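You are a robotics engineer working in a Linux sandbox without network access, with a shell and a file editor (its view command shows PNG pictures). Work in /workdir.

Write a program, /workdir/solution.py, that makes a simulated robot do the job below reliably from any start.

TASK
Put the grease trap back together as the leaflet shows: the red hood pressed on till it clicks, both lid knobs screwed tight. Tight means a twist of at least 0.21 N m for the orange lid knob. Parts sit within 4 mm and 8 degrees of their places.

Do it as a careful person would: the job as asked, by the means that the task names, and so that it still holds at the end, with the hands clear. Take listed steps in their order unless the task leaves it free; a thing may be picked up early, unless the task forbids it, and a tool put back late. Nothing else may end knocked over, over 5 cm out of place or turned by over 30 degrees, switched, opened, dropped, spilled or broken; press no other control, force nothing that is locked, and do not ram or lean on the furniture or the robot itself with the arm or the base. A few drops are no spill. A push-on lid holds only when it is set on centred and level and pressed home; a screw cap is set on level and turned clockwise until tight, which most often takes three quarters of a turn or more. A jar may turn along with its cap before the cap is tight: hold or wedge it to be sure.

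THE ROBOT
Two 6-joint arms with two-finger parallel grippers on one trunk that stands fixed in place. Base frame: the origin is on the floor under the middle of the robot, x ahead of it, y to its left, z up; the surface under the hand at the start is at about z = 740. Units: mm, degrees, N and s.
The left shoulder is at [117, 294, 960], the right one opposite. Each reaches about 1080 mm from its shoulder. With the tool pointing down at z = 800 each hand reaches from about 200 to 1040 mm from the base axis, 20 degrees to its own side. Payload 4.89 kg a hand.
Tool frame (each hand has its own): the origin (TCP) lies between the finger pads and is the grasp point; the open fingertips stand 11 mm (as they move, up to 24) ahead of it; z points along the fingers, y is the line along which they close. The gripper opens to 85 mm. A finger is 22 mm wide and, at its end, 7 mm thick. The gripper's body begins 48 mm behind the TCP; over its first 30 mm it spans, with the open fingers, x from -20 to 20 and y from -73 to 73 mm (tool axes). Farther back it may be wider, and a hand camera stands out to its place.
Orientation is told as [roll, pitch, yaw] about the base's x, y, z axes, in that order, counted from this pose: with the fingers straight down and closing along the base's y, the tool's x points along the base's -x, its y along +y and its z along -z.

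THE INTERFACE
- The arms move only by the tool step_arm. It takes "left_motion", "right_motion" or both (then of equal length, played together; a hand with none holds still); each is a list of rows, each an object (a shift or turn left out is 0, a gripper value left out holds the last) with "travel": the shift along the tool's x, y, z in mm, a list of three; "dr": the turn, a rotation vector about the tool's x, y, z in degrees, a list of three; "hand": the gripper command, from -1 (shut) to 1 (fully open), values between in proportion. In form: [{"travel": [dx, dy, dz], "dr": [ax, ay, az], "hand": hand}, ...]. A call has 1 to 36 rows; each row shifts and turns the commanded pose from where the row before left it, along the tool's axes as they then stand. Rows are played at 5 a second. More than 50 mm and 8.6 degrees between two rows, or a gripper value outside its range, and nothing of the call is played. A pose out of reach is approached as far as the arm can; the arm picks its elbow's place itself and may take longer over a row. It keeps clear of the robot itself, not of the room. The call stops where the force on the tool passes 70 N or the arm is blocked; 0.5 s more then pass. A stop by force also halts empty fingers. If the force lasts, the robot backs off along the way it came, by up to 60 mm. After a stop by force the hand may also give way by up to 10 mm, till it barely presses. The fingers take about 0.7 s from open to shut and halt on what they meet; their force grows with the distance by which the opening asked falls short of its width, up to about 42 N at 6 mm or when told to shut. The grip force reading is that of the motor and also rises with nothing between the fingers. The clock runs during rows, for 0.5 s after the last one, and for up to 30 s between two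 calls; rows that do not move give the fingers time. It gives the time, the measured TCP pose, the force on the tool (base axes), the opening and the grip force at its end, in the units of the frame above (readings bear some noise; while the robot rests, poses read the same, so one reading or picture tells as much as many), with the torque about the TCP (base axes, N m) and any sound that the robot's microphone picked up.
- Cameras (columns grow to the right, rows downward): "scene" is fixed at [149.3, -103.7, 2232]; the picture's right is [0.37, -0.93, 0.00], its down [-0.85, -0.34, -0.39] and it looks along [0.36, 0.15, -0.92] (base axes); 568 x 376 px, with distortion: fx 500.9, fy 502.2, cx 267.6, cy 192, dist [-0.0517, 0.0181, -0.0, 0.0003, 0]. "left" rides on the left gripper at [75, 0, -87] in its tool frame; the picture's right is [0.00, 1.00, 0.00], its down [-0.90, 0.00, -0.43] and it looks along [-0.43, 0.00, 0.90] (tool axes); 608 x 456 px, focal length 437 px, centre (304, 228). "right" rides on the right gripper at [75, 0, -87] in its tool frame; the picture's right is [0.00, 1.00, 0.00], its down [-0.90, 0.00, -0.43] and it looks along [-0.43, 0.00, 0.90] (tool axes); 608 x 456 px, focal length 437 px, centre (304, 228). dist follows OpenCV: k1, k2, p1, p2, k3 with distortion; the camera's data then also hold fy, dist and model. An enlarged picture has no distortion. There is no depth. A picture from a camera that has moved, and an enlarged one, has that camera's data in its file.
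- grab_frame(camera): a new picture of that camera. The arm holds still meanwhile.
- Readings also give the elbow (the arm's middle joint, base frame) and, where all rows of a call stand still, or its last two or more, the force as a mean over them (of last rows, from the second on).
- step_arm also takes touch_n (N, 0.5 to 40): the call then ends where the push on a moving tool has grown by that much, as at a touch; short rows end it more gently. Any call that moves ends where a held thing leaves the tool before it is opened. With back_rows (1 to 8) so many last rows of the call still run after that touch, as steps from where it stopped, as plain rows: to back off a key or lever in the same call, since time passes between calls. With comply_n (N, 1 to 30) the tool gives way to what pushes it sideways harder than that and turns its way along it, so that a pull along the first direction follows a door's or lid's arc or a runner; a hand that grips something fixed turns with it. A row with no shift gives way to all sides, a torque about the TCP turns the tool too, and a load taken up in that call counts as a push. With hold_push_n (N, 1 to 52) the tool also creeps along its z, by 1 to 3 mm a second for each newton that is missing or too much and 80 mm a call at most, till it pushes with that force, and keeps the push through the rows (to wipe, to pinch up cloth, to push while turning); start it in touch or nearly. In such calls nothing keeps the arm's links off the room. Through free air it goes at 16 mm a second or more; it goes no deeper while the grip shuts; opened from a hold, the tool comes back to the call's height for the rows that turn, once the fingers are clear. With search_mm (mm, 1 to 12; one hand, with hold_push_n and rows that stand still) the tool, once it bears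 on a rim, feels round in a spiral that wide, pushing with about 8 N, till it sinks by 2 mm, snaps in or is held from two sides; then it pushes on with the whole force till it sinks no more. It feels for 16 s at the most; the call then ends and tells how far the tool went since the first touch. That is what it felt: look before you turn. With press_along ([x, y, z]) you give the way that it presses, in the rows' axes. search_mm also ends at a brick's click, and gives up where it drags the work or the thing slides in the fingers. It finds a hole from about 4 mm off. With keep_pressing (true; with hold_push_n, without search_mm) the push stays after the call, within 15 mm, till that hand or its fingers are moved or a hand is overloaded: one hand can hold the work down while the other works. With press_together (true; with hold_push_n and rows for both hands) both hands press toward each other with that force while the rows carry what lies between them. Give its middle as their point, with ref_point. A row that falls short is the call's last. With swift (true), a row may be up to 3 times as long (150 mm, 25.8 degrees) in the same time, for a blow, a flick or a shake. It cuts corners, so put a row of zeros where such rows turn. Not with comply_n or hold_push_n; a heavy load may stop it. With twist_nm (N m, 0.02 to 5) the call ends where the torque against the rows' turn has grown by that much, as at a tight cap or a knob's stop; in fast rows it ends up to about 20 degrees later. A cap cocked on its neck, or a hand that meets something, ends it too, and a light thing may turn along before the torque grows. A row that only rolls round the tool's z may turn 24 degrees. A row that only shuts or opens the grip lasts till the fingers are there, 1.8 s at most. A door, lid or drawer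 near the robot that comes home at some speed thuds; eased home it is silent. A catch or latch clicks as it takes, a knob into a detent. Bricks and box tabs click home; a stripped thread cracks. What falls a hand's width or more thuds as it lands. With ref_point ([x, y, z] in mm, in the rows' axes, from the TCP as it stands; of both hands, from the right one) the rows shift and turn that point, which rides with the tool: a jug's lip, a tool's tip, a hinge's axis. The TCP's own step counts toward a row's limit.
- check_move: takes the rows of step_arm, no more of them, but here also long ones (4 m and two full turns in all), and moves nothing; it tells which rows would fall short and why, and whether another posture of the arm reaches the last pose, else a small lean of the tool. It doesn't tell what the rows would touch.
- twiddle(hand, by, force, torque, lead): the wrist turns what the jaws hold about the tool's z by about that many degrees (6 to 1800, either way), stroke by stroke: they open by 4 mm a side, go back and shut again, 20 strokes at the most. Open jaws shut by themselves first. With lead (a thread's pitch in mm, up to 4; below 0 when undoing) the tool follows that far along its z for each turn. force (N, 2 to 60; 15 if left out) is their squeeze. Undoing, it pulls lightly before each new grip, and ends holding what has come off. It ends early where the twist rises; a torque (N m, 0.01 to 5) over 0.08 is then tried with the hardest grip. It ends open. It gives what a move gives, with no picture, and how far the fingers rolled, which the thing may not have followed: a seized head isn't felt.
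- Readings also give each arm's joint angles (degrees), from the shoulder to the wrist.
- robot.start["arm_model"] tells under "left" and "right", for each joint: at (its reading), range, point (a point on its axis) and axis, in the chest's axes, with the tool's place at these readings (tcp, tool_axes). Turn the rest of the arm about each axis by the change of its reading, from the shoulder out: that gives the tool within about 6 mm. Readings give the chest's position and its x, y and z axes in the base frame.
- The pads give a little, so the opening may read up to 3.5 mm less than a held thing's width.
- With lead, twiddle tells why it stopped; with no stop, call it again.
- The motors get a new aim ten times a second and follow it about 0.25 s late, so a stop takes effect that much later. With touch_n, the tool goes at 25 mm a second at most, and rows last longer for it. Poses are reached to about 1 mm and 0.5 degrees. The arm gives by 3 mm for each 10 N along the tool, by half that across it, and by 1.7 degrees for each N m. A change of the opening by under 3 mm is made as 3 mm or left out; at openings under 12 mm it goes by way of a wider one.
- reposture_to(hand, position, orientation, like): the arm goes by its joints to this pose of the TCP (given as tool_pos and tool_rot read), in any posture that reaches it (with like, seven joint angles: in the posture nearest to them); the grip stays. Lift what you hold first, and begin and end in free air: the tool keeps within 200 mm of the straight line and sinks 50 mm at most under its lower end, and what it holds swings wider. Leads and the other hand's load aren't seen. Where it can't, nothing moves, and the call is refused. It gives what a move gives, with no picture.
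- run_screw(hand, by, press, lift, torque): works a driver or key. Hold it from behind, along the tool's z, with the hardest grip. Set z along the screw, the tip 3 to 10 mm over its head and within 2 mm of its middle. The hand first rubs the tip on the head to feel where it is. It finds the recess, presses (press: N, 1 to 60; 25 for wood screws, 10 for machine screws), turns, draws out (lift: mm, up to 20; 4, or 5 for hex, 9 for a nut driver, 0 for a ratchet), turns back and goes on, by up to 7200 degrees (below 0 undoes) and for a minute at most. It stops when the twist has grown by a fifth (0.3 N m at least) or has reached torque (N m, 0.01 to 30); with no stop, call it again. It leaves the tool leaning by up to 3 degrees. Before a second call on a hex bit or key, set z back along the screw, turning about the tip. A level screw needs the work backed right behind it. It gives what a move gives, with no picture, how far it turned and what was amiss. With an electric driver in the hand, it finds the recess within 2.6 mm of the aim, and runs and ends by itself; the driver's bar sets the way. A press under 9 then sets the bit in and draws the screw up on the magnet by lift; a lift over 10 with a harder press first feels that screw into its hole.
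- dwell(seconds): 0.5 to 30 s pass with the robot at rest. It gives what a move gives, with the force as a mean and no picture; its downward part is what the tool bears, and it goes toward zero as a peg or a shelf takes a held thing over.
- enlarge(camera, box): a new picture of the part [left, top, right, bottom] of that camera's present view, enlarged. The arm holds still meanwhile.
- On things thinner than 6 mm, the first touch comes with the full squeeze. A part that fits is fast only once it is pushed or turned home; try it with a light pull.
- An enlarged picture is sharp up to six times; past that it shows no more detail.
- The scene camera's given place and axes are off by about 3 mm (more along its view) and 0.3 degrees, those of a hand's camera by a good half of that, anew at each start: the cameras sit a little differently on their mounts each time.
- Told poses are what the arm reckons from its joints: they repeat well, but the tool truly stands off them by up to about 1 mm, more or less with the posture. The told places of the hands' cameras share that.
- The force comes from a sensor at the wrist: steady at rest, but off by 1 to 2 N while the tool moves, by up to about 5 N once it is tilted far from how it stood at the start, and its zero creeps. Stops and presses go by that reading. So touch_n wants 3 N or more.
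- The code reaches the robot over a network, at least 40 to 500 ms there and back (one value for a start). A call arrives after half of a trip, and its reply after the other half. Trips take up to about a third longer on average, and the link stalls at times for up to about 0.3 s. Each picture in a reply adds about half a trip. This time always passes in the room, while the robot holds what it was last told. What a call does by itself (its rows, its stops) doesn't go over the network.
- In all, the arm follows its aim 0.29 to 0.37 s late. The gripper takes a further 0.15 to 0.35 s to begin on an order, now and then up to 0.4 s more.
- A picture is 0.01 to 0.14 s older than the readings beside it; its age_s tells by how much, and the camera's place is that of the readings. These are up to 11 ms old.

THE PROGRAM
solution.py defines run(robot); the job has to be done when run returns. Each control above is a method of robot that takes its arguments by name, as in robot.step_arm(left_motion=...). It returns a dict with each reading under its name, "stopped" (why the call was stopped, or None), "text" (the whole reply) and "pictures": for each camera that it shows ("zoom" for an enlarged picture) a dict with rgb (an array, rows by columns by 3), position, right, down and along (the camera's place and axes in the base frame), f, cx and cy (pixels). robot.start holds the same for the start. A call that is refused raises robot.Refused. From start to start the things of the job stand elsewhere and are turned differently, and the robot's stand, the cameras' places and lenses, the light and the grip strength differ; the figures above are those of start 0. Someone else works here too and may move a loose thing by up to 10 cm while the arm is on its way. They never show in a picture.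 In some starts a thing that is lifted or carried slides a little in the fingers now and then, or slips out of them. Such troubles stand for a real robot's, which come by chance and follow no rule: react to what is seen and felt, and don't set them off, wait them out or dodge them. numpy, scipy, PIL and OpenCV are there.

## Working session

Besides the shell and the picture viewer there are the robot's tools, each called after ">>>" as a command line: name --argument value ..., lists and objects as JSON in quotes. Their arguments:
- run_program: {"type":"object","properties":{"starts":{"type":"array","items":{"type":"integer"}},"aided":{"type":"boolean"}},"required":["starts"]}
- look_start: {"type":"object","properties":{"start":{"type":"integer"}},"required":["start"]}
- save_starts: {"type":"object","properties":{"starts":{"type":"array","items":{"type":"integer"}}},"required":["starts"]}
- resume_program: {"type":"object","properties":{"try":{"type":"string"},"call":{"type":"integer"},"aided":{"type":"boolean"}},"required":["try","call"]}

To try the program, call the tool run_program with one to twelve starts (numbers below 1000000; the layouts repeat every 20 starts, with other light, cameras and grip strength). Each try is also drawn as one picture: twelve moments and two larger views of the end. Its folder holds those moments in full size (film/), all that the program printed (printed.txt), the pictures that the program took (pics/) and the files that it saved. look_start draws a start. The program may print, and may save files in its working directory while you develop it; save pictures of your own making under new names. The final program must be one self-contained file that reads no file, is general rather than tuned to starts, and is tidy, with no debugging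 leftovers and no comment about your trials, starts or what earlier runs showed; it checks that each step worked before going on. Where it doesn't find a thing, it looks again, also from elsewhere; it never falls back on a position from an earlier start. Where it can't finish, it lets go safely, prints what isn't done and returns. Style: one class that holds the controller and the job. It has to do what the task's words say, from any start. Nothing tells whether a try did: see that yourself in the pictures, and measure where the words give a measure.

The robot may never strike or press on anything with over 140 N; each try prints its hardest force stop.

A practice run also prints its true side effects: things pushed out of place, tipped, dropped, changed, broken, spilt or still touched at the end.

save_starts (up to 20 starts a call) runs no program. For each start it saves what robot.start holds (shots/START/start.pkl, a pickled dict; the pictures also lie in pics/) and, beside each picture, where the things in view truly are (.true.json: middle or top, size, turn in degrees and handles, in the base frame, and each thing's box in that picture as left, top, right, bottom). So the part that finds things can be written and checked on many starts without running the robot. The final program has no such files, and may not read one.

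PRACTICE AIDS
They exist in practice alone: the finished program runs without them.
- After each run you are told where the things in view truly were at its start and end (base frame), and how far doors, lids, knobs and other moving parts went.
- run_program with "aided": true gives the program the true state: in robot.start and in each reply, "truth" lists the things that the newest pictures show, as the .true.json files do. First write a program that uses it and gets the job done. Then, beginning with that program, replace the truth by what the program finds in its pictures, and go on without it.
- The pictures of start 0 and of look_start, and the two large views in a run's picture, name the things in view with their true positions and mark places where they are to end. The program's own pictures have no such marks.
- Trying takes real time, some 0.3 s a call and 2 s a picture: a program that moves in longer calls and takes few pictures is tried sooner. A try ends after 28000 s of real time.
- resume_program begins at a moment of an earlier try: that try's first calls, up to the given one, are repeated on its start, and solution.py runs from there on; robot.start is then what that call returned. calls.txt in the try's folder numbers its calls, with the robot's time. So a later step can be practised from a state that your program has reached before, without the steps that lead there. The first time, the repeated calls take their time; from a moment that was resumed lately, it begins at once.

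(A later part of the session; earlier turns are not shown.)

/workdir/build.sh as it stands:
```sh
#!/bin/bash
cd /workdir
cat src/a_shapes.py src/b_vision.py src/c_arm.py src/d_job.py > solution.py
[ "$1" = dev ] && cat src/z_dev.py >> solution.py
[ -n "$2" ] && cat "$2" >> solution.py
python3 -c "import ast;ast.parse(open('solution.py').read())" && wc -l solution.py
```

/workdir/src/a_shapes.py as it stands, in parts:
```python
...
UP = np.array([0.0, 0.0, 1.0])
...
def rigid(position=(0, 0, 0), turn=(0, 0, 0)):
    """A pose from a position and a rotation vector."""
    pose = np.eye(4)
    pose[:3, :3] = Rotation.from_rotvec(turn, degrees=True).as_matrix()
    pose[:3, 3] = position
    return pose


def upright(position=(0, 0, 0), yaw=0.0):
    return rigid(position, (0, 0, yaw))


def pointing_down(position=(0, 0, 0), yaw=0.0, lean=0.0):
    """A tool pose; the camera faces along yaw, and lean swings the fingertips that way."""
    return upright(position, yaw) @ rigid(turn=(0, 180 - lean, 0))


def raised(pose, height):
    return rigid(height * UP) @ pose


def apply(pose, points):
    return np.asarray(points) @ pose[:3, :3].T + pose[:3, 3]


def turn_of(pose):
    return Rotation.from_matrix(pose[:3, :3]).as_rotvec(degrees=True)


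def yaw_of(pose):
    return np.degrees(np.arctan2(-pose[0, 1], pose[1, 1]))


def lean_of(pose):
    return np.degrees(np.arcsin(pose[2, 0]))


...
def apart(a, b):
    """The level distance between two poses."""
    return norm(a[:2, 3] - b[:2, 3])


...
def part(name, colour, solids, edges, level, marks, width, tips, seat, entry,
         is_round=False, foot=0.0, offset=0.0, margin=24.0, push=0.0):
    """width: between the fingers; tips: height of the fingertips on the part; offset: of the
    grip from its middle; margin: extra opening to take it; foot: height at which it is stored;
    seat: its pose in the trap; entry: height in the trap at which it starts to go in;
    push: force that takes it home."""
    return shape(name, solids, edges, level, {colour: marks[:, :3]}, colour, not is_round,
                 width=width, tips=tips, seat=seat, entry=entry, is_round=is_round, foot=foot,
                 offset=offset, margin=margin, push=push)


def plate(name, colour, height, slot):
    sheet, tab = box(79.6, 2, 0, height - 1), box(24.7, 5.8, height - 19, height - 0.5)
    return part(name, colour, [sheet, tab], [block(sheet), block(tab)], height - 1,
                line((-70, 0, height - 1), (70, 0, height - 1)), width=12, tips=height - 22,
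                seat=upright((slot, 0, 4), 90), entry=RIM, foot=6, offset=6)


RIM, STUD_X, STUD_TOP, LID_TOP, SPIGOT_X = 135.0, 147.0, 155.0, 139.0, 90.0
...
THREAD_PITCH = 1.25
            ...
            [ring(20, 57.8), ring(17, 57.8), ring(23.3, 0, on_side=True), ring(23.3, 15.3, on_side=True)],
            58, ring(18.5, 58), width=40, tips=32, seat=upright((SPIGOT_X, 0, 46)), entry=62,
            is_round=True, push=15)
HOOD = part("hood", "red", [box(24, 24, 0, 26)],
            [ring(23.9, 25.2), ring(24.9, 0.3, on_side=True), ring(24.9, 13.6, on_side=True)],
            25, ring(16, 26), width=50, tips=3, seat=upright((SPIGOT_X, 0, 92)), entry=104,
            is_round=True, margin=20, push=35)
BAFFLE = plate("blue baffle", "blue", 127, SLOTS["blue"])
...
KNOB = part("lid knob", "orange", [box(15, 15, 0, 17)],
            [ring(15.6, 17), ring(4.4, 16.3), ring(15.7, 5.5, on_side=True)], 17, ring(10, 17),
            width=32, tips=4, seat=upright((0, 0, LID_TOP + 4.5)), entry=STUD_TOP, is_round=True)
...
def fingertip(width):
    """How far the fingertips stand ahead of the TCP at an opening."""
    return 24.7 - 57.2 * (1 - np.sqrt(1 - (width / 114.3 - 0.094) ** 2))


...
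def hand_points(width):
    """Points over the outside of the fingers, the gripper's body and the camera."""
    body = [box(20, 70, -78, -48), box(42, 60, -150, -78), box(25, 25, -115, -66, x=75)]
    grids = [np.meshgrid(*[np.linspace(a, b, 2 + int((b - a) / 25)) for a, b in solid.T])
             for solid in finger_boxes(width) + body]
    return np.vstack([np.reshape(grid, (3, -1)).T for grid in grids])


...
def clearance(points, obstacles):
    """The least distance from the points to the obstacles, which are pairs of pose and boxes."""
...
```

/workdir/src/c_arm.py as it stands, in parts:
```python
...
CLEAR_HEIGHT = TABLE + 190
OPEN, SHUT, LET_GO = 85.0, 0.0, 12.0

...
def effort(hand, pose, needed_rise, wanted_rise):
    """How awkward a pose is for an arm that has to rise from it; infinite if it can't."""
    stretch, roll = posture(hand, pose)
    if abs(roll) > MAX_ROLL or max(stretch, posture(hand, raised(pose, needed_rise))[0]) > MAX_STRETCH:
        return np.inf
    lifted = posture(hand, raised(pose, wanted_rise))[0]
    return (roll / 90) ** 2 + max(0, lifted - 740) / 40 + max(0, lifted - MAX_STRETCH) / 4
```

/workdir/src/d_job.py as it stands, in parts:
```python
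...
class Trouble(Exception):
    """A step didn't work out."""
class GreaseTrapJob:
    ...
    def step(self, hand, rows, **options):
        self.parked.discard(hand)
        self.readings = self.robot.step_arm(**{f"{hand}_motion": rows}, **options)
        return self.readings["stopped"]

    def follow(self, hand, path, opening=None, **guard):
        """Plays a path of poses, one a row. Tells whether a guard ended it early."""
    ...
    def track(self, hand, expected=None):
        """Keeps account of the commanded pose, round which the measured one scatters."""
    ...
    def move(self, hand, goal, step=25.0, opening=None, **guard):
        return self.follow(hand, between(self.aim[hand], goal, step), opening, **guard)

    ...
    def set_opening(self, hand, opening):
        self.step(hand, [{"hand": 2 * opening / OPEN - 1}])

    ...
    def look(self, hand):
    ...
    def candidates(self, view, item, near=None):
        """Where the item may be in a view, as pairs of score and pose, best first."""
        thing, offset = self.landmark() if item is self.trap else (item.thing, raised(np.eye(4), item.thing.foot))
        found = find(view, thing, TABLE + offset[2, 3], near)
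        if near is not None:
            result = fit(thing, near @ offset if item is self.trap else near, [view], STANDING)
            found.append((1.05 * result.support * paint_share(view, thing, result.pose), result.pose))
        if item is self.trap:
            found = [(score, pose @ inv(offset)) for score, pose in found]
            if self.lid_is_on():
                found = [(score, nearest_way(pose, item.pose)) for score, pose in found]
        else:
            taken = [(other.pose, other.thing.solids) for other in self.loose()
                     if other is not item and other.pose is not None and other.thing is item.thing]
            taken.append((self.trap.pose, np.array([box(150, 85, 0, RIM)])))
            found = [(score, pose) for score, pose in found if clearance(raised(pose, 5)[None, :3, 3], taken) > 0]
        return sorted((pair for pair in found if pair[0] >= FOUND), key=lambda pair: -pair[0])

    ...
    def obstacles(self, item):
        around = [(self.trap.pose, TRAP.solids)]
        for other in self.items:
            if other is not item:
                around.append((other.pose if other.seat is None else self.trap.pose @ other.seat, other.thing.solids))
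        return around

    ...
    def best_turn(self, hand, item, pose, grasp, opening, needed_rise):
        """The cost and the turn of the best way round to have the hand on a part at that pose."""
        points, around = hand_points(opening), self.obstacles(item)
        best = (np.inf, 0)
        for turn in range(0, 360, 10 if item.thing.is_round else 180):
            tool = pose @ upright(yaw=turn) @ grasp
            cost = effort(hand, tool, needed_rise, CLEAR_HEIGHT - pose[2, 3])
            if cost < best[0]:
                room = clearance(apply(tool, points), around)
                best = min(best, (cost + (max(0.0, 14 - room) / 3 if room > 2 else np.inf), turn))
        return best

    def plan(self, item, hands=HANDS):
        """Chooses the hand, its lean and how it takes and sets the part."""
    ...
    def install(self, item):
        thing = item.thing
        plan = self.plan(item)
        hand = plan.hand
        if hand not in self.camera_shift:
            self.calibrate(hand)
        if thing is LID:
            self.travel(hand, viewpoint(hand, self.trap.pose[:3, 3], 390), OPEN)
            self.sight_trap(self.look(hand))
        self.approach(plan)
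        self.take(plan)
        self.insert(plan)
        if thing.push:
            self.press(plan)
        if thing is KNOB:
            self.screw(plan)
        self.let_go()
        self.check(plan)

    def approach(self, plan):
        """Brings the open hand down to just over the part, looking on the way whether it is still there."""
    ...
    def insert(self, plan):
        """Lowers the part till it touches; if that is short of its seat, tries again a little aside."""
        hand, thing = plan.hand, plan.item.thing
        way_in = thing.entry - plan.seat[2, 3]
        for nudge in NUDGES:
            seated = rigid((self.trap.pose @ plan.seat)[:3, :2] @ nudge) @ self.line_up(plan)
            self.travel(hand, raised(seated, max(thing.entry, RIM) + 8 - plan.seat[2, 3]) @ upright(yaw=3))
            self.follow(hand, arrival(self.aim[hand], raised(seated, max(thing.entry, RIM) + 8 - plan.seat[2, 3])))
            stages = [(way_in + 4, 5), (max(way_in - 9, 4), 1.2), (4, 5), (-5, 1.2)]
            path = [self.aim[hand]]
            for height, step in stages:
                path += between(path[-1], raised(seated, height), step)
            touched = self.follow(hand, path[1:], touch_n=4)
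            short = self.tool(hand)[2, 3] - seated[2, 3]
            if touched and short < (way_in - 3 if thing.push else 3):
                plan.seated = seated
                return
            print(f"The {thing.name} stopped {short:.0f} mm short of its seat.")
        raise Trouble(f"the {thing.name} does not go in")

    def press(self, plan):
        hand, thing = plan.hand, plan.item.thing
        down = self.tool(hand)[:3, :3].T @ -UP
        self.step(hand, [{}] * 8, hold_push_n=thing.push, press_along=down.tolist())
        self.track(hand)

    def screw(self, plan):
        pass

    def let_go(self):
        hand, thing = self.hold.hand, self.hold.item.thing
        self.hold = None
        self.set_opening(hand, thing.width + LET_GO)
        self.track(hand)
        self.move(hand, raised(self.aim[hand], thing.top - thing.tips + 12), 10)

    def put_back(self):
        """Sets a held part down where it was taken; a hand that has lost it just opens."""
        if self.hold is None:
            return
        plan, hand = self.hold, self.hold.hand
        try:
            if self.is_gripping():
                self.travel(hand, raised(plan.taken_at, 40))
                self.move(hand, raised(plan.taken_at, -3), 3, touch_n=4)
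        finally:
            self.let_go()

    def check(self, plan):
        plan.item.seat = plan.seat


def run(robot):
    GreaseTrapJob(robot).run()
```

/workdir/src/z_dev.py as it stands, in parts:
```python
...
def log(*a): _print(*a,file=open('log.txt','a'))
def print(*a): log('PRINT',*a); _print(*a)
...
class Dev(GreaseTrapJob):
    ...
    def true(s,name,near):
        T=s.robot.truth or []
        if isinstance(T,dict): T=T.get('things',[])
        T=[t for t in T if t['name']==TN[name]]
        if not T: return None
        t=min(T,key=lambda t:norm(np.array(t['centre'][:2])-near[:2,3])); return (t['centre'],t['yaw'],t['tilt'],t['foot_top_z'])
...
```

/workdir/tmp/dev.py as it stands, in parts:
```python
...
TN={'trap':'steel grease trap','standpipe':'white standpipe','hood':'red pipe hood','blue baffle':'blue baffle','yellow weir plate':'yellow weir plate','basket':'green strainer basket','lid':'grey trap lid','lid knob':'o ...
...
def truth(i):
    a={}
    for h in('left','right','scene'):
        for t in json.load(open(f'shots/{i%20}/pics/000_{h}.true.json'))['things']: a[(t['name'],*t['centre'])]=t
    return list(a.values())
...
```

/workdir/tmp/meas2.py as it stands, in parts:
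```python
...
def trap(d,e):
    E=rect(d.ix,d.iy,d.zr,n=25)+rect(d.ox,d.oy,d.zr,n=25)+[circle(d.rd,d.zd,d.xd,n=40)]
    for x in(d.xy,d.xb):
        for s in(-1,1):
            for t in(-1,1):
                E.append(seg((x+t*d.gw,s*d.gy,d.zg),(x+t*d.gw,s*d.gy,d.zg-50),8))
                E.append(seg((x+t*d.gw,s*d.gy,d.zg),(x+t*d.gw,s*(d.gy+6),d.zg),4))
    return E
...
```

```bash
cd /workdir; cut -c1-210 runs/012_start3/log.txt | head -150
```

```text
   #1 4.4 r 18 {} [411.8, -715.9, 1118.9] [0.1, 0.1, -39.8] F [-0.1, 0.6, -0.3] [-0.11, -0.01, 0.03] w 85.2
   #2 7.5 l 12 {} [420.0, 167.3, 1119.7] [-0.1, -9.8, -34.9] F [-0.6, 1.0, -0.4] [-0.17, -0.06, -0.02] w 85.2
   view 1  left
   #4 10.5 l 10 {} [498.3, 458.8, 1119.6] [0.1, -10.0, 4.8] F [-0.4, 0.0, 0.0] [-0.01, -0.06, -0.01] w 85.2
   view 2  left
   #6 13.4 l 10 {} [371.3, 730.7, 1119.8] [-0.2, -10.1, 45.0] F [-0.5, -0.1, -0.2] [-0.01, -0.07, 0.0] w 85.2
   view 3  left
   #8 15.3 l 5 {} [413.3, 715.2, 1120.4] [-0.2, 0.2, 39.9] F [-0.6, 0.2, -0.2] [-0.05, -0.07, -0.01] w 85.2
   #9 19.3 r 16 {} [421.4, -167.4, 1118.7] [-0.1, -10.1, 34.9] F [0.5, 0.3, 0.0] [-0.05, 0.07, 0.02] w 85.2
   view 4  right
   #11 22.2 r 10 {} [498.3, -458.6, 1119.7] [0.0, -10.0, -5.0] F [0.1, 0.6, -0.1] [-0.08, 0.05, 0.0] w 85.2
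   view 5  right
   #13 25.1 r 10 {} [370.9, -731.3, 1120.1] [-0.1, -10.1, -45.0] F [0.0, 0.8, -0.2] [-0.11, 0.0, 0.02] w 85.2
   view 6  right
   cand trap [(0.94, 655.8, 6.5, -92.7)]
   cand trap [(0.91, 653.9, 3.8, -93.0)]
   cand standpipe [(0.99, 492.2, 233.3, -0.0)]
   cand standpipe [(0.94, 492.0, 232.7, 0.0)]
   cand standpipe [(0.53, 788.9, 1206.7, -0.0)]
   cand standpipe [(0.98, 491.5, 228.8, 0.0)]
   cand standpipe [(0.53, 682.1, -1179.2, -0.0)]
   cand hood [(0.85, 563.2, 443.6, 0.0)]
   cand blue baffle [(0.76, 661.8, 278.9, 174.3)]
   cand blue baffle [(0.74, 661.5, 278.3, 174.0)]
   cand yellow weir plate [(0.83, 666.5, 328.0, 174.0), (0.57, 594.9, 698.2, 0.1), (0.53, 641.2, 698.5, 0.2)]
   cand yellow weir plate [(0.64, 584.1, 787.4, 0.2), (0.59, 506.9, 787.1, 0.3), (0.51, 576.5, 755.7, -0.0)]
   cand basket [(0.95, 817.8, 399.9, 100.8), (0.69, 820.9, 382.8, 101.0), (0.66, 825.6, 359.0, 101.1)]
   cand basket [(0.76, 594.6, 1229.6, 0.5), (0.67, 627.2, 1229.8, 0.3)]
   cand lid [(0.56, 624.3, -278.8, 2.9)]
   cand lid [(0.96, 621.9, -280.0, 2.7)]
   cand lid [(0.97, 620.8, -281.0, 2.8), (0.6, 639.8, -280.0, 2.8), (0.58, 600.6, -281.9, 2.7)]
   cand lid knob [(0.96, 463.9, 134.6, -0.0)]
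   cand lid knob [(0.99, 463.0, 131.3, 0.0)]
   cand lid knob [(0.95, 525.1, -441.5, 0.0), (0.71, 792.7, -834.8, 0.0), (0.59, 801.9, -844.3, -0.0)]
   cand lid knob [(0.95, 525.1, -441.5, 0.0), (0.71, 792.7, -834.8, 0.0), (0.59, 801.9, -844.3, -0.0)]
survey trap [655.8   6.5 740.2] -92.7
survey standpipe [492.2 233.3 739.9] -0.0
survey hood [563.2 443.6 739.9] 0.0
survey blue baffle [661.8 278.9 746. ] 174.3
survey yellow weir plate [666.5 328.  745.9] 174.0
survey basket [817.8 399.9 739.8] 100.8
survey lid [ 620.8 -281.   739.6] 2.8
survey lid knob [463.  131.3 739.9] 0.0
survey lid knob [ 525.1 -441.5  739.9] 0.0
PLAN standpipe right lean 0 cost 1.4 yaws 50 87
   #15 39.0 r 18 {} [517.5, -92.3, 1089.5] [-0.1, 0.1, 35.4] F [-0.8, 0.5, 0.0] [-0.08, -0.11, 0.04] w 85.2
   view 7  right
   #17 43.5 r 18 {} [656.7, 6.3, 1129.2] [-0.3, -0.2, -79.4] F [-0.3, 0.0, 0.4] [0.0, -0.05, 0.03] w 85.2
   view 8  right
   #19 48.0 r 18 {} [656.9, 6.4, 1129.9] [-0.1, -0.2, 35.6] F [-1.3, 0.3, 0.2] [-0.05, -0.18, 0.02] w 85.2
   view 9  right
   #21 52.5 r 18 {} [656.9, 6.5, 1129.5] [-0.1, 0.1, 150.6] F [-0.4, 0.8, -0.3] [-0.14, -0.04, 0.03] w 85.2
   view 10  right
   cand trap [(0.94, 654.5, 4.0, -93.0), (0.71, 653.4, 2.6, -92.7)]
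   cand trap [(0.98, 655.7, 7.4, -93.0), (0.94, 655.8, 7.5, -93.1)]
   cand trap [(1.01, 654.9, 4.2, -93.0), (0.96, 654.9, 4.2, -93.0)]
   cand trap [(0.98, 657.7, 4.6, -93.1), (0.91, 657.9, 4.6, -93.1)]
calib right [0.51, 1.68, 0.06, -0.02, -0.06, 0.01] [656.2   5.4 739.1] -93.05
   #23 57.5 r 16 {} [491.7, 232.8, 954.1] [0.2, 0.1, 50.3] F [0.3, 0.6, 0.8] [-0.09, 0.02, 0.03] w 85.2
   view 11  right
   cand standpipe [(1.04, 492.5, 232.4, 50.0), (0.99, 492.4, 232.4, -0.0), (0.53, 391.5, 306.9, -0.0)]
   #25 59.8 r 7 {} [492.6, 232.1, 834.6] [-0.1, 0.1, 49.9] F [0.2, 0.7, 0.4] [-0.12, 0.03, 0.02] w 64.3
   view 12  right
   cand standpipe [(1.0, 492.3, 232.8, 50.0), (0.93, 492.3, 232.7, -0.0)]
   #27 61.8 r 5 {} [492.2, 232.2, 827.7] [-0.1, 0.2, 50.2] F [0.5, 0.2, 0.3] [-0.04, 0.08, 0.02] w 64.3
   #28 64.3 r 9 {'touch_n': 6} [492.2, 232.2, 793.2] [-0.1, 0.2, 50.2] F [-0.2, 0.7, 0.3] [-0.12, -0.01, 0.04] w 64.0
   #29 66.6 r 1 {} [492.3, 232.3, 793.2] [0.0, -0.1, 49.9] F [0.2, 0.4, 0.3] [-0.08, 0.02, 0.02] w 40.0
   view 13  right
inhand 0.91 vs held [-0.07, 0.44, -0.29, -0.04, 0.05, 0.0] believed [492.6 232.5 738.9] ([492.0, 232.0, 769.0], -81.0, 0, [740.0, 798.0])
   #31 71.4 r 19 {} [650.6, -85.7, 1009.0] [-0.3, -0.2, 86.6] F [-0.1, 0.3, -0.6] [-0.08, -0.01, 0.02] w 40.0
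   view 14  right
inhand 0.93 vs held [-0.13, 0.57, -0.02, -0.03, 0.01, 0.0] believed [651.  -85.3 954.7] ([651.0, -85.0, 985.0], -45.0, 0, [955.0, 1014.0])
trap 0.94 [656.    5.5 738.9] -92.92 change [-0.06, -0.26, -0.14, 0.0, 0.01, 0.13]
   #33 73.5 r 6 {} [650.8, -85.2, 935.1] [-0.1, 0.0, 84.3] F [0.2, 0.6, 0.2] [-0.09, 0.05, 0.02] w 40.0
   #34 75.3 r 5 {} [650.8, -85.3, 936.0] [-0.1, 0.0, 87.1] F [0.2, 0.2, 0.1] [-0.04, 0.05, 0.03] w 40.0
   #35 82.9 r 34 {'touch_n': 4} [651.2, -84.8, 837.4] [-0.1, 0.0, 87.1] F [-0.7, -0.1, 2.9] [-0.04, 0.05, 0.02] w 40.0
   #36 84.2 r 4 {'touch_n': 4} [651.2, -84.8, 837.4] [-0.1, 0.0, 87.1] F [0.1, 0.3, 0.8] [-0.03, 0.02, 0.02] w 40.0 stopped in row 4 (right hand): the force on the tool changed by as much as was asked; the 
inserted short -1.8 off [-0.1 -0. ]
   #37 86.0 r 5 {'hold_push_n': 4} [651.3, -84.8, 837.4] [-0.1, 0.0, 87.1] F [-0.6, -0.4, 4.8] [-0.03, 0.08, 0.02] w 40.0
   #38 87.7 r 5 {'hold_push_n': 8} [651.3, -84.8, 837.4] [-0.1, 0.0, 87.1] F [-1.4, -0.3, 7.1] [-0.08, 0.06, 0.03] w 40.0
   #39 89.5 r 5 {'hold_push_n': 12} [651.3, -84.8, 837.4] [-0.1, 0.0, 87.1] F [-2.5, -1.2, 11.6] [-0.03, 0.09, 0.03] w 40.0
   #40 91.3 r 5 {'hold_push_n': 18} [651.3, -84.7, 837.3] [-0.2, 0.0, 87.0] F [-3.9, -2.0, 17.8] [-0.05, 0.13, 0.02] w 40.0
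   #41 93.0 r 5 {'hold_push_n': 25} [651.5, -84.4, 831.4] [-0.2, -0.1, 87.0] F [-3.9, -0.9, 19.1] [-0.12, 0.17, -0.03] w 40.0
   #42 94.8 r 5 {'hold_push_n': 32} [651.6, -84.5, 822.5] [-0.1, -0.2, 87.0] F [-4.3, -0.6, 25.5] [-0.01, 0.29, -0.03] w 40.0
   #43 96.6 r 5 {'hold_push_n': 40} [651.6, -84.5, 822.4] [-0.1, -0.2, 87.0] F [-7.3, -2.1, 39.5] [-0.07, 0.53, -0.04] w 40.0
   view 15  right
   #45 99.0 r 1 {} [652.0, -84.4, 822.5] [-0.1, -0.1, 87.1] F [-0.2, 0.5, 1.1] [-0.07, -0.01, 0.03] w 52.0
   #46 101.0 r 6 {} [651.1, -85.0, 841.6] [-0.1, -0.1, 87.1] F [-0.8, 0.4, 0.9] [-0.06, -0.1, 0.01] w 52.0
   #47 102.7 r 5 {} [651.0, -85.1, 902.0] [-0.1, -0.1, 87.0] F [-0.2, 0.5, -0.3] [-0.09, -0.01, 0.0] w 52.0
   view 16  right
TRUE ([652.0, -85.0, 813.0], -44.0, 0, [784.0, 842.0]) ([656.0, 6.0, 817.0], -93.0, 0, [740.0, 895.0])
PLAN hood left lean 0 cost 2.5 yaws 20 -93
   #49 108.4 r 22 {} [412.0, -715.7, 1121.1] [-0.2, 0.0, -40.1] F [0.2, 1.0, 0.2] [-0.15, 0.06, 0.01] w 84.8
   #50 112.7 l 18 {} [516.6, 101.6, 1090.2] [-0.2, -0.2, -35.0] F [0.1, 0.1, -0.4] [-0.01, 0.02, 0.0] w 85.2
   view 17  left
   #52 117.3 l 18 {} [656.2, 5.5, 1130.4] [-0.2, 0.0, -149.7] F [-0.3, 0.0, -0.1] [-0.01, -0.06, -0.02] w 85.2
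   view 18  left
   #54 121.8 l 18 {} [656.1, 5.5, 1130.7] [0.0, 0.0, -34.9] F [0.1, 0.5, -0.2] [-0.08, 0.02, 0.01] w 85.2
   view 19  left
   #56 126.3 l 18 {} [656.1, 5.3, 1130.7] [0.1, 0.0, 80.2] F [0.0, -0.1, -0.4] [0.02, 0.0, -0.01] w 85.2
   view 20  left
   cand trap [(0.95, 656.3, 5.5, -92.7), (0.94, 655.8, 6.1, -92.9)]
   cand trap [(0.94, 656.9, 4.8, -93.0), (0.92, 656.9, 4.9, -93.0)]
   cand trap [(0.99, 655.7, 6.0, -93.0), (0.96, 655.7, 6.1, -93.0)]
   cand trap [(1.0, 655.6, 4.5, -92.9), (0.94, 655.5, 4.4, -92.9)]
calib left [0.47, 0.87, 0.99, 0.05, -0.17, 0.05] [656.1   5.1 740. ] -93.04
   #58 130.9 l 14 {} [562.3, 443.3, 955.2] [-0.3, -0.1, 20.1] F [0.0, -0.3, 0.2] [0.05, 0.0, -0.01] w 85.2
   view 21  left
   cand hood [(0.85, 564.4, 442.8, 20.0), (0.83, 564.3, 442.8, 0.0)]
   #60 133.7 l 9 {} [563.2, 442.1, 802.3] [-0.3, -0.1, 20.1] F [0.0, -0.5, -0.2] [0.05, -0.01, 0.01] w 70.3
   view 22  left
   cand hood [(0.92, 564.4, 442.8, 20.0), (0.91, 564.4, 442.8, 0.0)]
   #62 135.6 l 5 {} [563.7, 442.7, 794.6] [0.1, 0.3, 20.3] F [-0.2, 0.1, -0.2] [-0.02, -0.03, 0.02] w 70.3
   #63 138.2 l 9 {'touch_n': 6} [563.8, 443.0, 764.4] [0.1, 0.3, 20.3] F [0.2, 0.0, -0.1] [0.01, 0.01, 0.02] w 70.3
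   #64 140.3 l 1 {} [563.7, 443.0, 764.5] [0.0, 0.0, 20.1] F [0.3, -0.2, 0.1] [-0.01, 0.05, -0.01] w 49.6
   view 23  left
inhand 0.95 vs held [0.19, -0.32, -0.05, 0.1, -0.54, 0.0] believed [564.3 443.2 739.8] ([564.0, 443.0, 753.0], -17.0, 0, [740.0, 766.0])
   #66 146.2 l 25 {} [650.2, -85.1, 1010.1] [0.0, 0.0, -93.0] F [0.5, -0.1, -0.3] [0.02, 0.1, 0.01] w 49.6
   view 24  left
inhand 0.86 vs held [0.16, -0.37, 0.01, 0.18, -0.53, 0.0] believed [650.2 -85.7 985.4] ([650.0, -85.0, 999.0], -130.0, 0, [985.0, 1012.0])
trap 1.0 [655.9   5.1 740. ] -93.0 change [-0.03, -0.19, 0.06, 0.0, 0.0, 0.04]
   #68 148.4 l 6 {} [651.0, -84.2, 908.5] [-0.1, 0.0, -95.9] F [0.0, 0.1, -0.1] [-0.02, 0.01, 0.01] w 49.6
   #69 150.2 l 5 {} [651.0, -84.2, 908.4] [-0.1, 0.0, -92.8] F [0.7, 0.1, -0.4] [-0.03, 0.11, 0.01] w 49.6
   #70 155.8 l 28 {'touch_n': 4} [651.4, -84.4, 857.8] [-0.1, 0.0, -93.3] F [0.6, 0.1, 0.6] [-0.04, 0.08, 0.01] w 49.6 stopped in row 25 (left hand): the force on the tool changed by as much as was asked; the 
inserted short 1.1 off [ 0.2 -0.2]
   #71 157.5 l 5 {'hold_push_n': 4} [651.5, -84.5, 857.7] [-0.1, 0.0, -93.3] F [0.2, 0.7, 3.9] [-0.03, 0.12, 0.0] w 49.6
   #72 159.3 l 5 {'hold_push_n': 8} [651.3, -84.4, 857.6] [0.0, 0.0, -93.3] F [-1.1, 1.4, 9.5] [0.01, 0.15, 0.0] w 49.6
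   #73 161.1 l 5 {'hold_push_n': 12} [651.6, -84.7, 857.5] [0.1, -0.1, -93.3] F [0.4, 0.5, 12.9] [-0.05, 0.1, 0.01] w 49.6
   #74 162.8 l 5 {'hold_push_n': 18} [651.8, -84.7, 856.6] [0.3, -0.1, -93.3] F [-0.2, 0.6, 16.4] [0.0, 0.08, -0.01] w 49.6
   #75 164.6 l 5 {'hold_push_n': 25} [651.8, -84.6, 851.8] [0.2, -0.2, -93.3] F [-4.2, 0.3, 24.7] [0.04, 0.12, -0.01] w 49.2 heard: snap
   #76 166.4 l 5 {'hold_push_n': 32} [651.6, -84.8, 842.4] [0.3, -0.2, -93.3] F [-1.3, 2.4, 24.1] [-0.14, 0.1, 0.0] w 48.8
   #77 168.2 l 5 {'hold_push_n': 40} [652.1, -85.0, 826.4] [0.3, -0.1, -93.3] F [-4.7, 0.2, 23.5] [0.11, -0.03, 0.01] w 48.8
   view 25  left
   #79 170.1 l 1 {} [652.0, -85.0, 826.4] [0.3, -0.1, -93.3] F [-0.5, -0.5, 0.1] [0.07, -0.08, 0.0] w 61.9
   #80 172.1 l 6 {} [651.1, -84.4, 848.1] [0.3, -0.1, -93.3] F [0.3, -0.1, -0.4] [0.02, 0.03, -0.02] w 62.4
   #81 173.9 l 5 {} [651.3, -84.5, 907.9] [0.3, -0.1, -93.3] F [0.3, 0.4, -0.1] [-0.07, 0.03, -0.03] w 62.4
   view 26  left
TRUE ([652.0, -84.0, 845.0], -127.0, 0, [832.0, 858.0]) ([656.0, 6.0, 817.0], -93.0, 0, [740.0, 895.0])
PRINT Trouble: no hand can bring the blue baffle to its place
PRINT Trouble: no hand can bring the blue baffle to its place
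PRINT Trouble: no hand can bring the blue baffle to its place
PRINT Trouble: no hand can bring the blue baffle to its place
PRINT Trouble: no hand can bring the blue baffle to its place
PRINT Trouble: no hand can bring the blue baffle to its place
PRINT Stopped: no hand can bring the blue baffle to its place. Not done: blue baffle, yellow weir plate, basket, lid, lid knob, lid knob
   #83 180.2 l 26 {} [411.2, 714.6, 1123.8] [0.3, 0.2, 39.9] F [0.3, 0.0, -0.4] [0.02, 0.01, 0.0] w 85.2
```

```bash
cd /workdir
python3 - <<'E'
import re
def sub(f,a,b,n=1):
    s=open(f).read(); assert a in s,(f,a); open(f,'w').write(s.replace(a,b) if n==0 else s.replace(a,b,n))
A,B,C,D=['src/'+x for x in('a_shapes.py','b_vision.py','c_arm.py','d_job.py')]
sub(A,"margin=24.0, push=0.0):","margin=24.0):")
sub(A,""";
    push: force that takes it home.\"\"\"""",""".\"\"\"""")
sub(A,"margin=margin, push=push)","margin=margin)")
sub(A,"tips=height - 22","tips=height - 18")
sub(A,"""(SPIGOT_X, 0, 46)), entry=62,
            is_round=True, push=15)""","""(SPIGOT_X, 0, 44)), entry=62,
            is_round=True)""")
sub(A,"""(SPIGOT_X, 0, 92)), entry=104,
            is_round=True, margin=20, push=35)""","""(SPIGOT_X, 0, 92)), entry=102,
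            is_round=True, margin=20)""")
sub(C,"85.0, 0.0, 12.0","85.0, 0.0, 8.0")
sub(D,"(way_in - 3 if thing.push else 3)","3.5")
sub(D,"if room > 2 else","if room > 0.5 else")
sub(D,"""        if thing.push:
            self.press(plan)
        if thing is KNOB:
            self.screw(plan)
        self.let_go()
""","""        if thing is KNOB:
            self.screw(plan)
        self.let_go()
        if thing is HOOD:
            self.press(plan)
""")
s=open(D).read()
old=s[s.index("    def press(self"):s.index("    def let_go")]
sub(D,old,'''    def press(self, plan):
        """Presses on the middle of the hood with the shut fingers till it clicks."""
        hand, lean = plan.hand, lean_of(plan.grasp)
        top = raised(self.trap.pose @ plan.seat, HOOD.top)
        on_top = top @ pointing_down(lean=lean) @ rigid((11 * np.sign(lean), 0, -fingertip(SHUT)))
        self.move(hand, raised(on_top, 14))
        self.set_opening(hand, SHUT)
        self.move(hand, raised(on_top, -3), 2, touch_n=4)
        down = (on_top[:3, :3].T @ -UP).tolist()
        for force in (25, 35, 45):
            if any(sound in self.readings["text"] for sound in ("snap", "click")):
                break
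            self.step(hand, [{}] * 8, hold_push_n=force, press_along=down)
        clicked = any(sound in self.readings["text"] for sound in ("snap", "click"))
        self.track(hand)
        self.move(hand, raised(on_top, 25), 10)
        if not clicked:
            raise Trouble("the hood did not click")

    def stroke_ends(self, plan, knob):
        """The turns, counter-clockwise and clockwise, between which the hand can hold the knob."""
        points, around = hand_points(KNOB.width + LET_GO), self.obstacles(plan.item)

        def is_free(turn):
            tool = knob @ upright(yaw=turn) @ plan.grasp
            return effort(plan.hand, tool, 5, 5) < np.inf and clearance(apply(tool, points), around) > 3

        return [max(itertools.takewhile(lambda turn: turn == 0 or is_free(way * turn), range(0, 360, 8))) * way
                for way in (1, -1)]

    def screw(self, plan):
        """Turns the knob clockwise, stroke by stroke, till it is tight."""
        hand, held = plan.hand, plan.held
        knob = self.aim[hand] @ held
        knob = upright(knob[:3, 3], yaw_of(knob))
        first, last = self.stroke_ends(plan, knob)
        turn, turned = 0, 0

        def tool_at(angle, total):
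            return raised(knob, -min(THREAD_PITCH * total / 360, 4.5)) @ upright(yaw=angle) @ inv(held)

        while turned < 2500:
            path = [tool_at(angle, turned + turn - angle) for angle in range(turn - 8, last - 1, -8)]
            if self.follow(hand, path, twist_nm=0.1):
                self.tighten(plan)
                return
            turned += turn - last
            self.hold, held, turn = None, inv(plan.grasp), first
            self.set_opening(hand, KNOB.width + LET_GO)
            self.follow(hand, [tool_at(angle, turned) for angle in range(last, first + 1, 8)])
            self.set_opening(hand, SHUT)
            self.hold = plan
        raise Trouble("the lid knob does not get tight")

''')
sub(D,'''            found = [(score, pose) for score, pose in found if clearance(raised(pose, 5)[None, :3, 3], taken) > 0]
''','''            found = [(score, pose) for score, pose in found if apart(pose, self.trap.pose) < 750
                     and clearance(raised(pose, 5)[None, :3, 3], taken) > 0]
''')
E
cat > tmp/x1.py <<'E'
class EXTRA(Rec):
    def tighten(s,plan):
        h=plan.hand; s.follow(h,[s.aim[h]])
        for i in range(16 if s.items[-1] is plan.item else 8):
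            k=s.aim[h]@plan.held; T=upright(k[:3,3],-3)@rigid(-k[:3,3])@s.aim[h]
            s.step(h,[{'travel':(inv(s.aim[h])@T)[:3,3].tolist(),'dr':turn_of(inv(s.aim[h])@T).tolist()},{},{},{}]); s.aim[h]=T
    def check(s,plan):
        h=plan.hand; s.move(h,raised(s.aim[h],60)); s.look(h); plan.item.seat=plan.seat
        log('TRUE',s.true(plan.item.thing.name,s.tool(h)),s.true('trap',s.tool(h)))
E
./build.sh dev tmp/x1.py; python3 - <<'E'
exec(open('/workdir/tmp/dev.py').read())
print(max((norm(np.array(t['centre'][:2])-[x for x in truth(i) if x['name']==TN['trap']][0]['centre'][:2]),i,t['name']) for i in range(20) for t in truth(i) if t['name'] in TN.values()))
E
```

```text
1034 solution.py
(np.float64(554.7765315872689), 1, 'orange lid knob')
```

>>> run_program --starts '[3]' --aided true

```text
start 3: the program ran to its end; ended at 1023 s after 421 calls; force stops 0; side effects: none; picture: runs/013_start3/film.png
truly, at the start (base frame, mm): steel grease trap middle [656.0, 6.0, 817.0], turned -93.0 degrees; yellow weir plate middle [667.0, 327.0, 800.0], turned -96.0 degrees; blue baffle middle [662.0, 278.0, 809.0], turned -96.0 degrees; green strainer basket middle [819.0, 398.0, 792.0], turned -169.0 degrees; white standpipe middle [493.0, 232.0, 769.0], turned -81.0 degrees; grey trap lid middle [623.0, -279.0, 759.0], turned 3.0 degrees; red pipe hood middle [564.0, 443.0, 753.0], turned -17.0 degrees; orange lid knob middle [464.0, 134.0, 748.0], turned -139.0 degrees; orange lid knob middle [526.0, -441.0, 748.0], turned -107.0 degrees; baffle stand middle [664.0, 302.0, 756.0], turned -96.0 degrees; blue stacking post middle [620.0, 630.0, 775.0], turned -90.0 degrees; blue stacking post middle [690.0, 630.0, 775.0], turned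 -90.0 degrees; yellow divider middle [615.0, 696.0, 776.0], turned 0.0 degrees; yellow divider middle [615.0, 732.0, 776.0], turned 0.0 degrees
truly, at the end (base frame, mm): steel grease trap middle [656.0, 6.0, 817.0], turned -93.0 degrees; yellow weir plate middle [659.0, 39.0, 798.0], turned -93.0 degrees; blue baffle middle [654.0, -41.0, 807.0], turned -93.0 degrees; green strainer basket middle [820.0, 396.0, 792.0], turned -169.0 degrees; white standpipe middle [651.0, -84.0, 813.0], turned -164.0 degrees; grey trap lid middle [623.0, -279.0, 759.0], turned 3.0 degrees; red pipe hood middle [651.0, -84.0, 845.0], turned -130.0 degrees; orange lid knob middle [464.0, 134.0, 748.0], turned -139.0 degrees; orange lid knob middle [526.0, -441.0, 748.0], turned -107.0 degrees; yellow divider middle [615.0, 732.0, 776.0], turned 0.0 degrees; yellow divider middle [615.0, 696.0, 776.0], turned 0.0 degrees; red clip middle [550.0, 625.0, 752.0], turned -90.0 degrees; yellow divider middle [615.0, 768.0, 776.0], turned 0.0 degrees; blue stacking post middle [620.0, 630.0, 775.0], turned -90.0 degrees; divider stand middle [615.0, 750.0, 753.0], turned -90.0 degrees
The basket stopped -4 mm short of its seat.
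The basket stopped -4 mm short of its seat.
The basket stopped -4 mm short of its seat.
The basket stopped -4 mm short of its seat.
The basket stopped -4 mm short of its seat.
The basket stopped 108 mm short of its seat.
The basket stopped -4 mm short of its seat.
Trouble: the basket does not go in
The basket stopped -4 mm short of its seat.
The basket stopped -4 mm short of its seat.
The basket stopped -4 mm short of its seat.
The basket stopped -4 mm short of its seat.
The basket stopped -5 mm short of its seat.
The basket stopped -4 mm short of its seat.
The basket stopped -4 mm short of its seat.
Trouble: the basket does not go in
The basket stopped -4 mm short of its seat.
The basket stopped -4 mm short of its seat.
The basket stopped -4 mm short of its seat.
The basket stopped -4 mm short of its seat.
The basket stopped -5 mm short of its seat.
The basket stopped 107 mm short of its seat.
The basket stopped -4 mm short of its seat.
Trouble: the basket does not go in
The basket stopped -4 mm short of its seat.
The basket stopped -4 mm short of its seat.
The basket stopped 106 mm short of its seat.
The basket stopped -5 mm short of its seat.
The basket stopped -4 mm short of its seat.
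The basket stopped 107 mm short of its seat.
The basket stopped -4 mm short of its seat.
Trouble: the basket does not go in
The basket stopped -4 mm short of its seat.
The basket stopped -4 mm short of its seat.
The basket stopped -4 mm short of its seat.
The basket stopped -4 mm short of its seat.
The basket stopped -4 mm short of its seat.
The basket stopped -4 mm short of its seat.
The basket stopped -4 mm short of its seat.
Trouble: the basket does not go in
The basket stopped -4 mm short of its seat.
The basket stopped -4 mm short of its seat.
The basket stopped -5 mm short of its seat.
The basket stopped -4 mm short of its seat.
The basket stopped -6 mm short of its seat.
The basket stopped -5 mm short of its seat.
The basket stopped -4 mm short of its seat.
Trouble: the basket does not go in
Stopped: the basket does not go in. Not done: basket, lid, lid knob, lid knob
```

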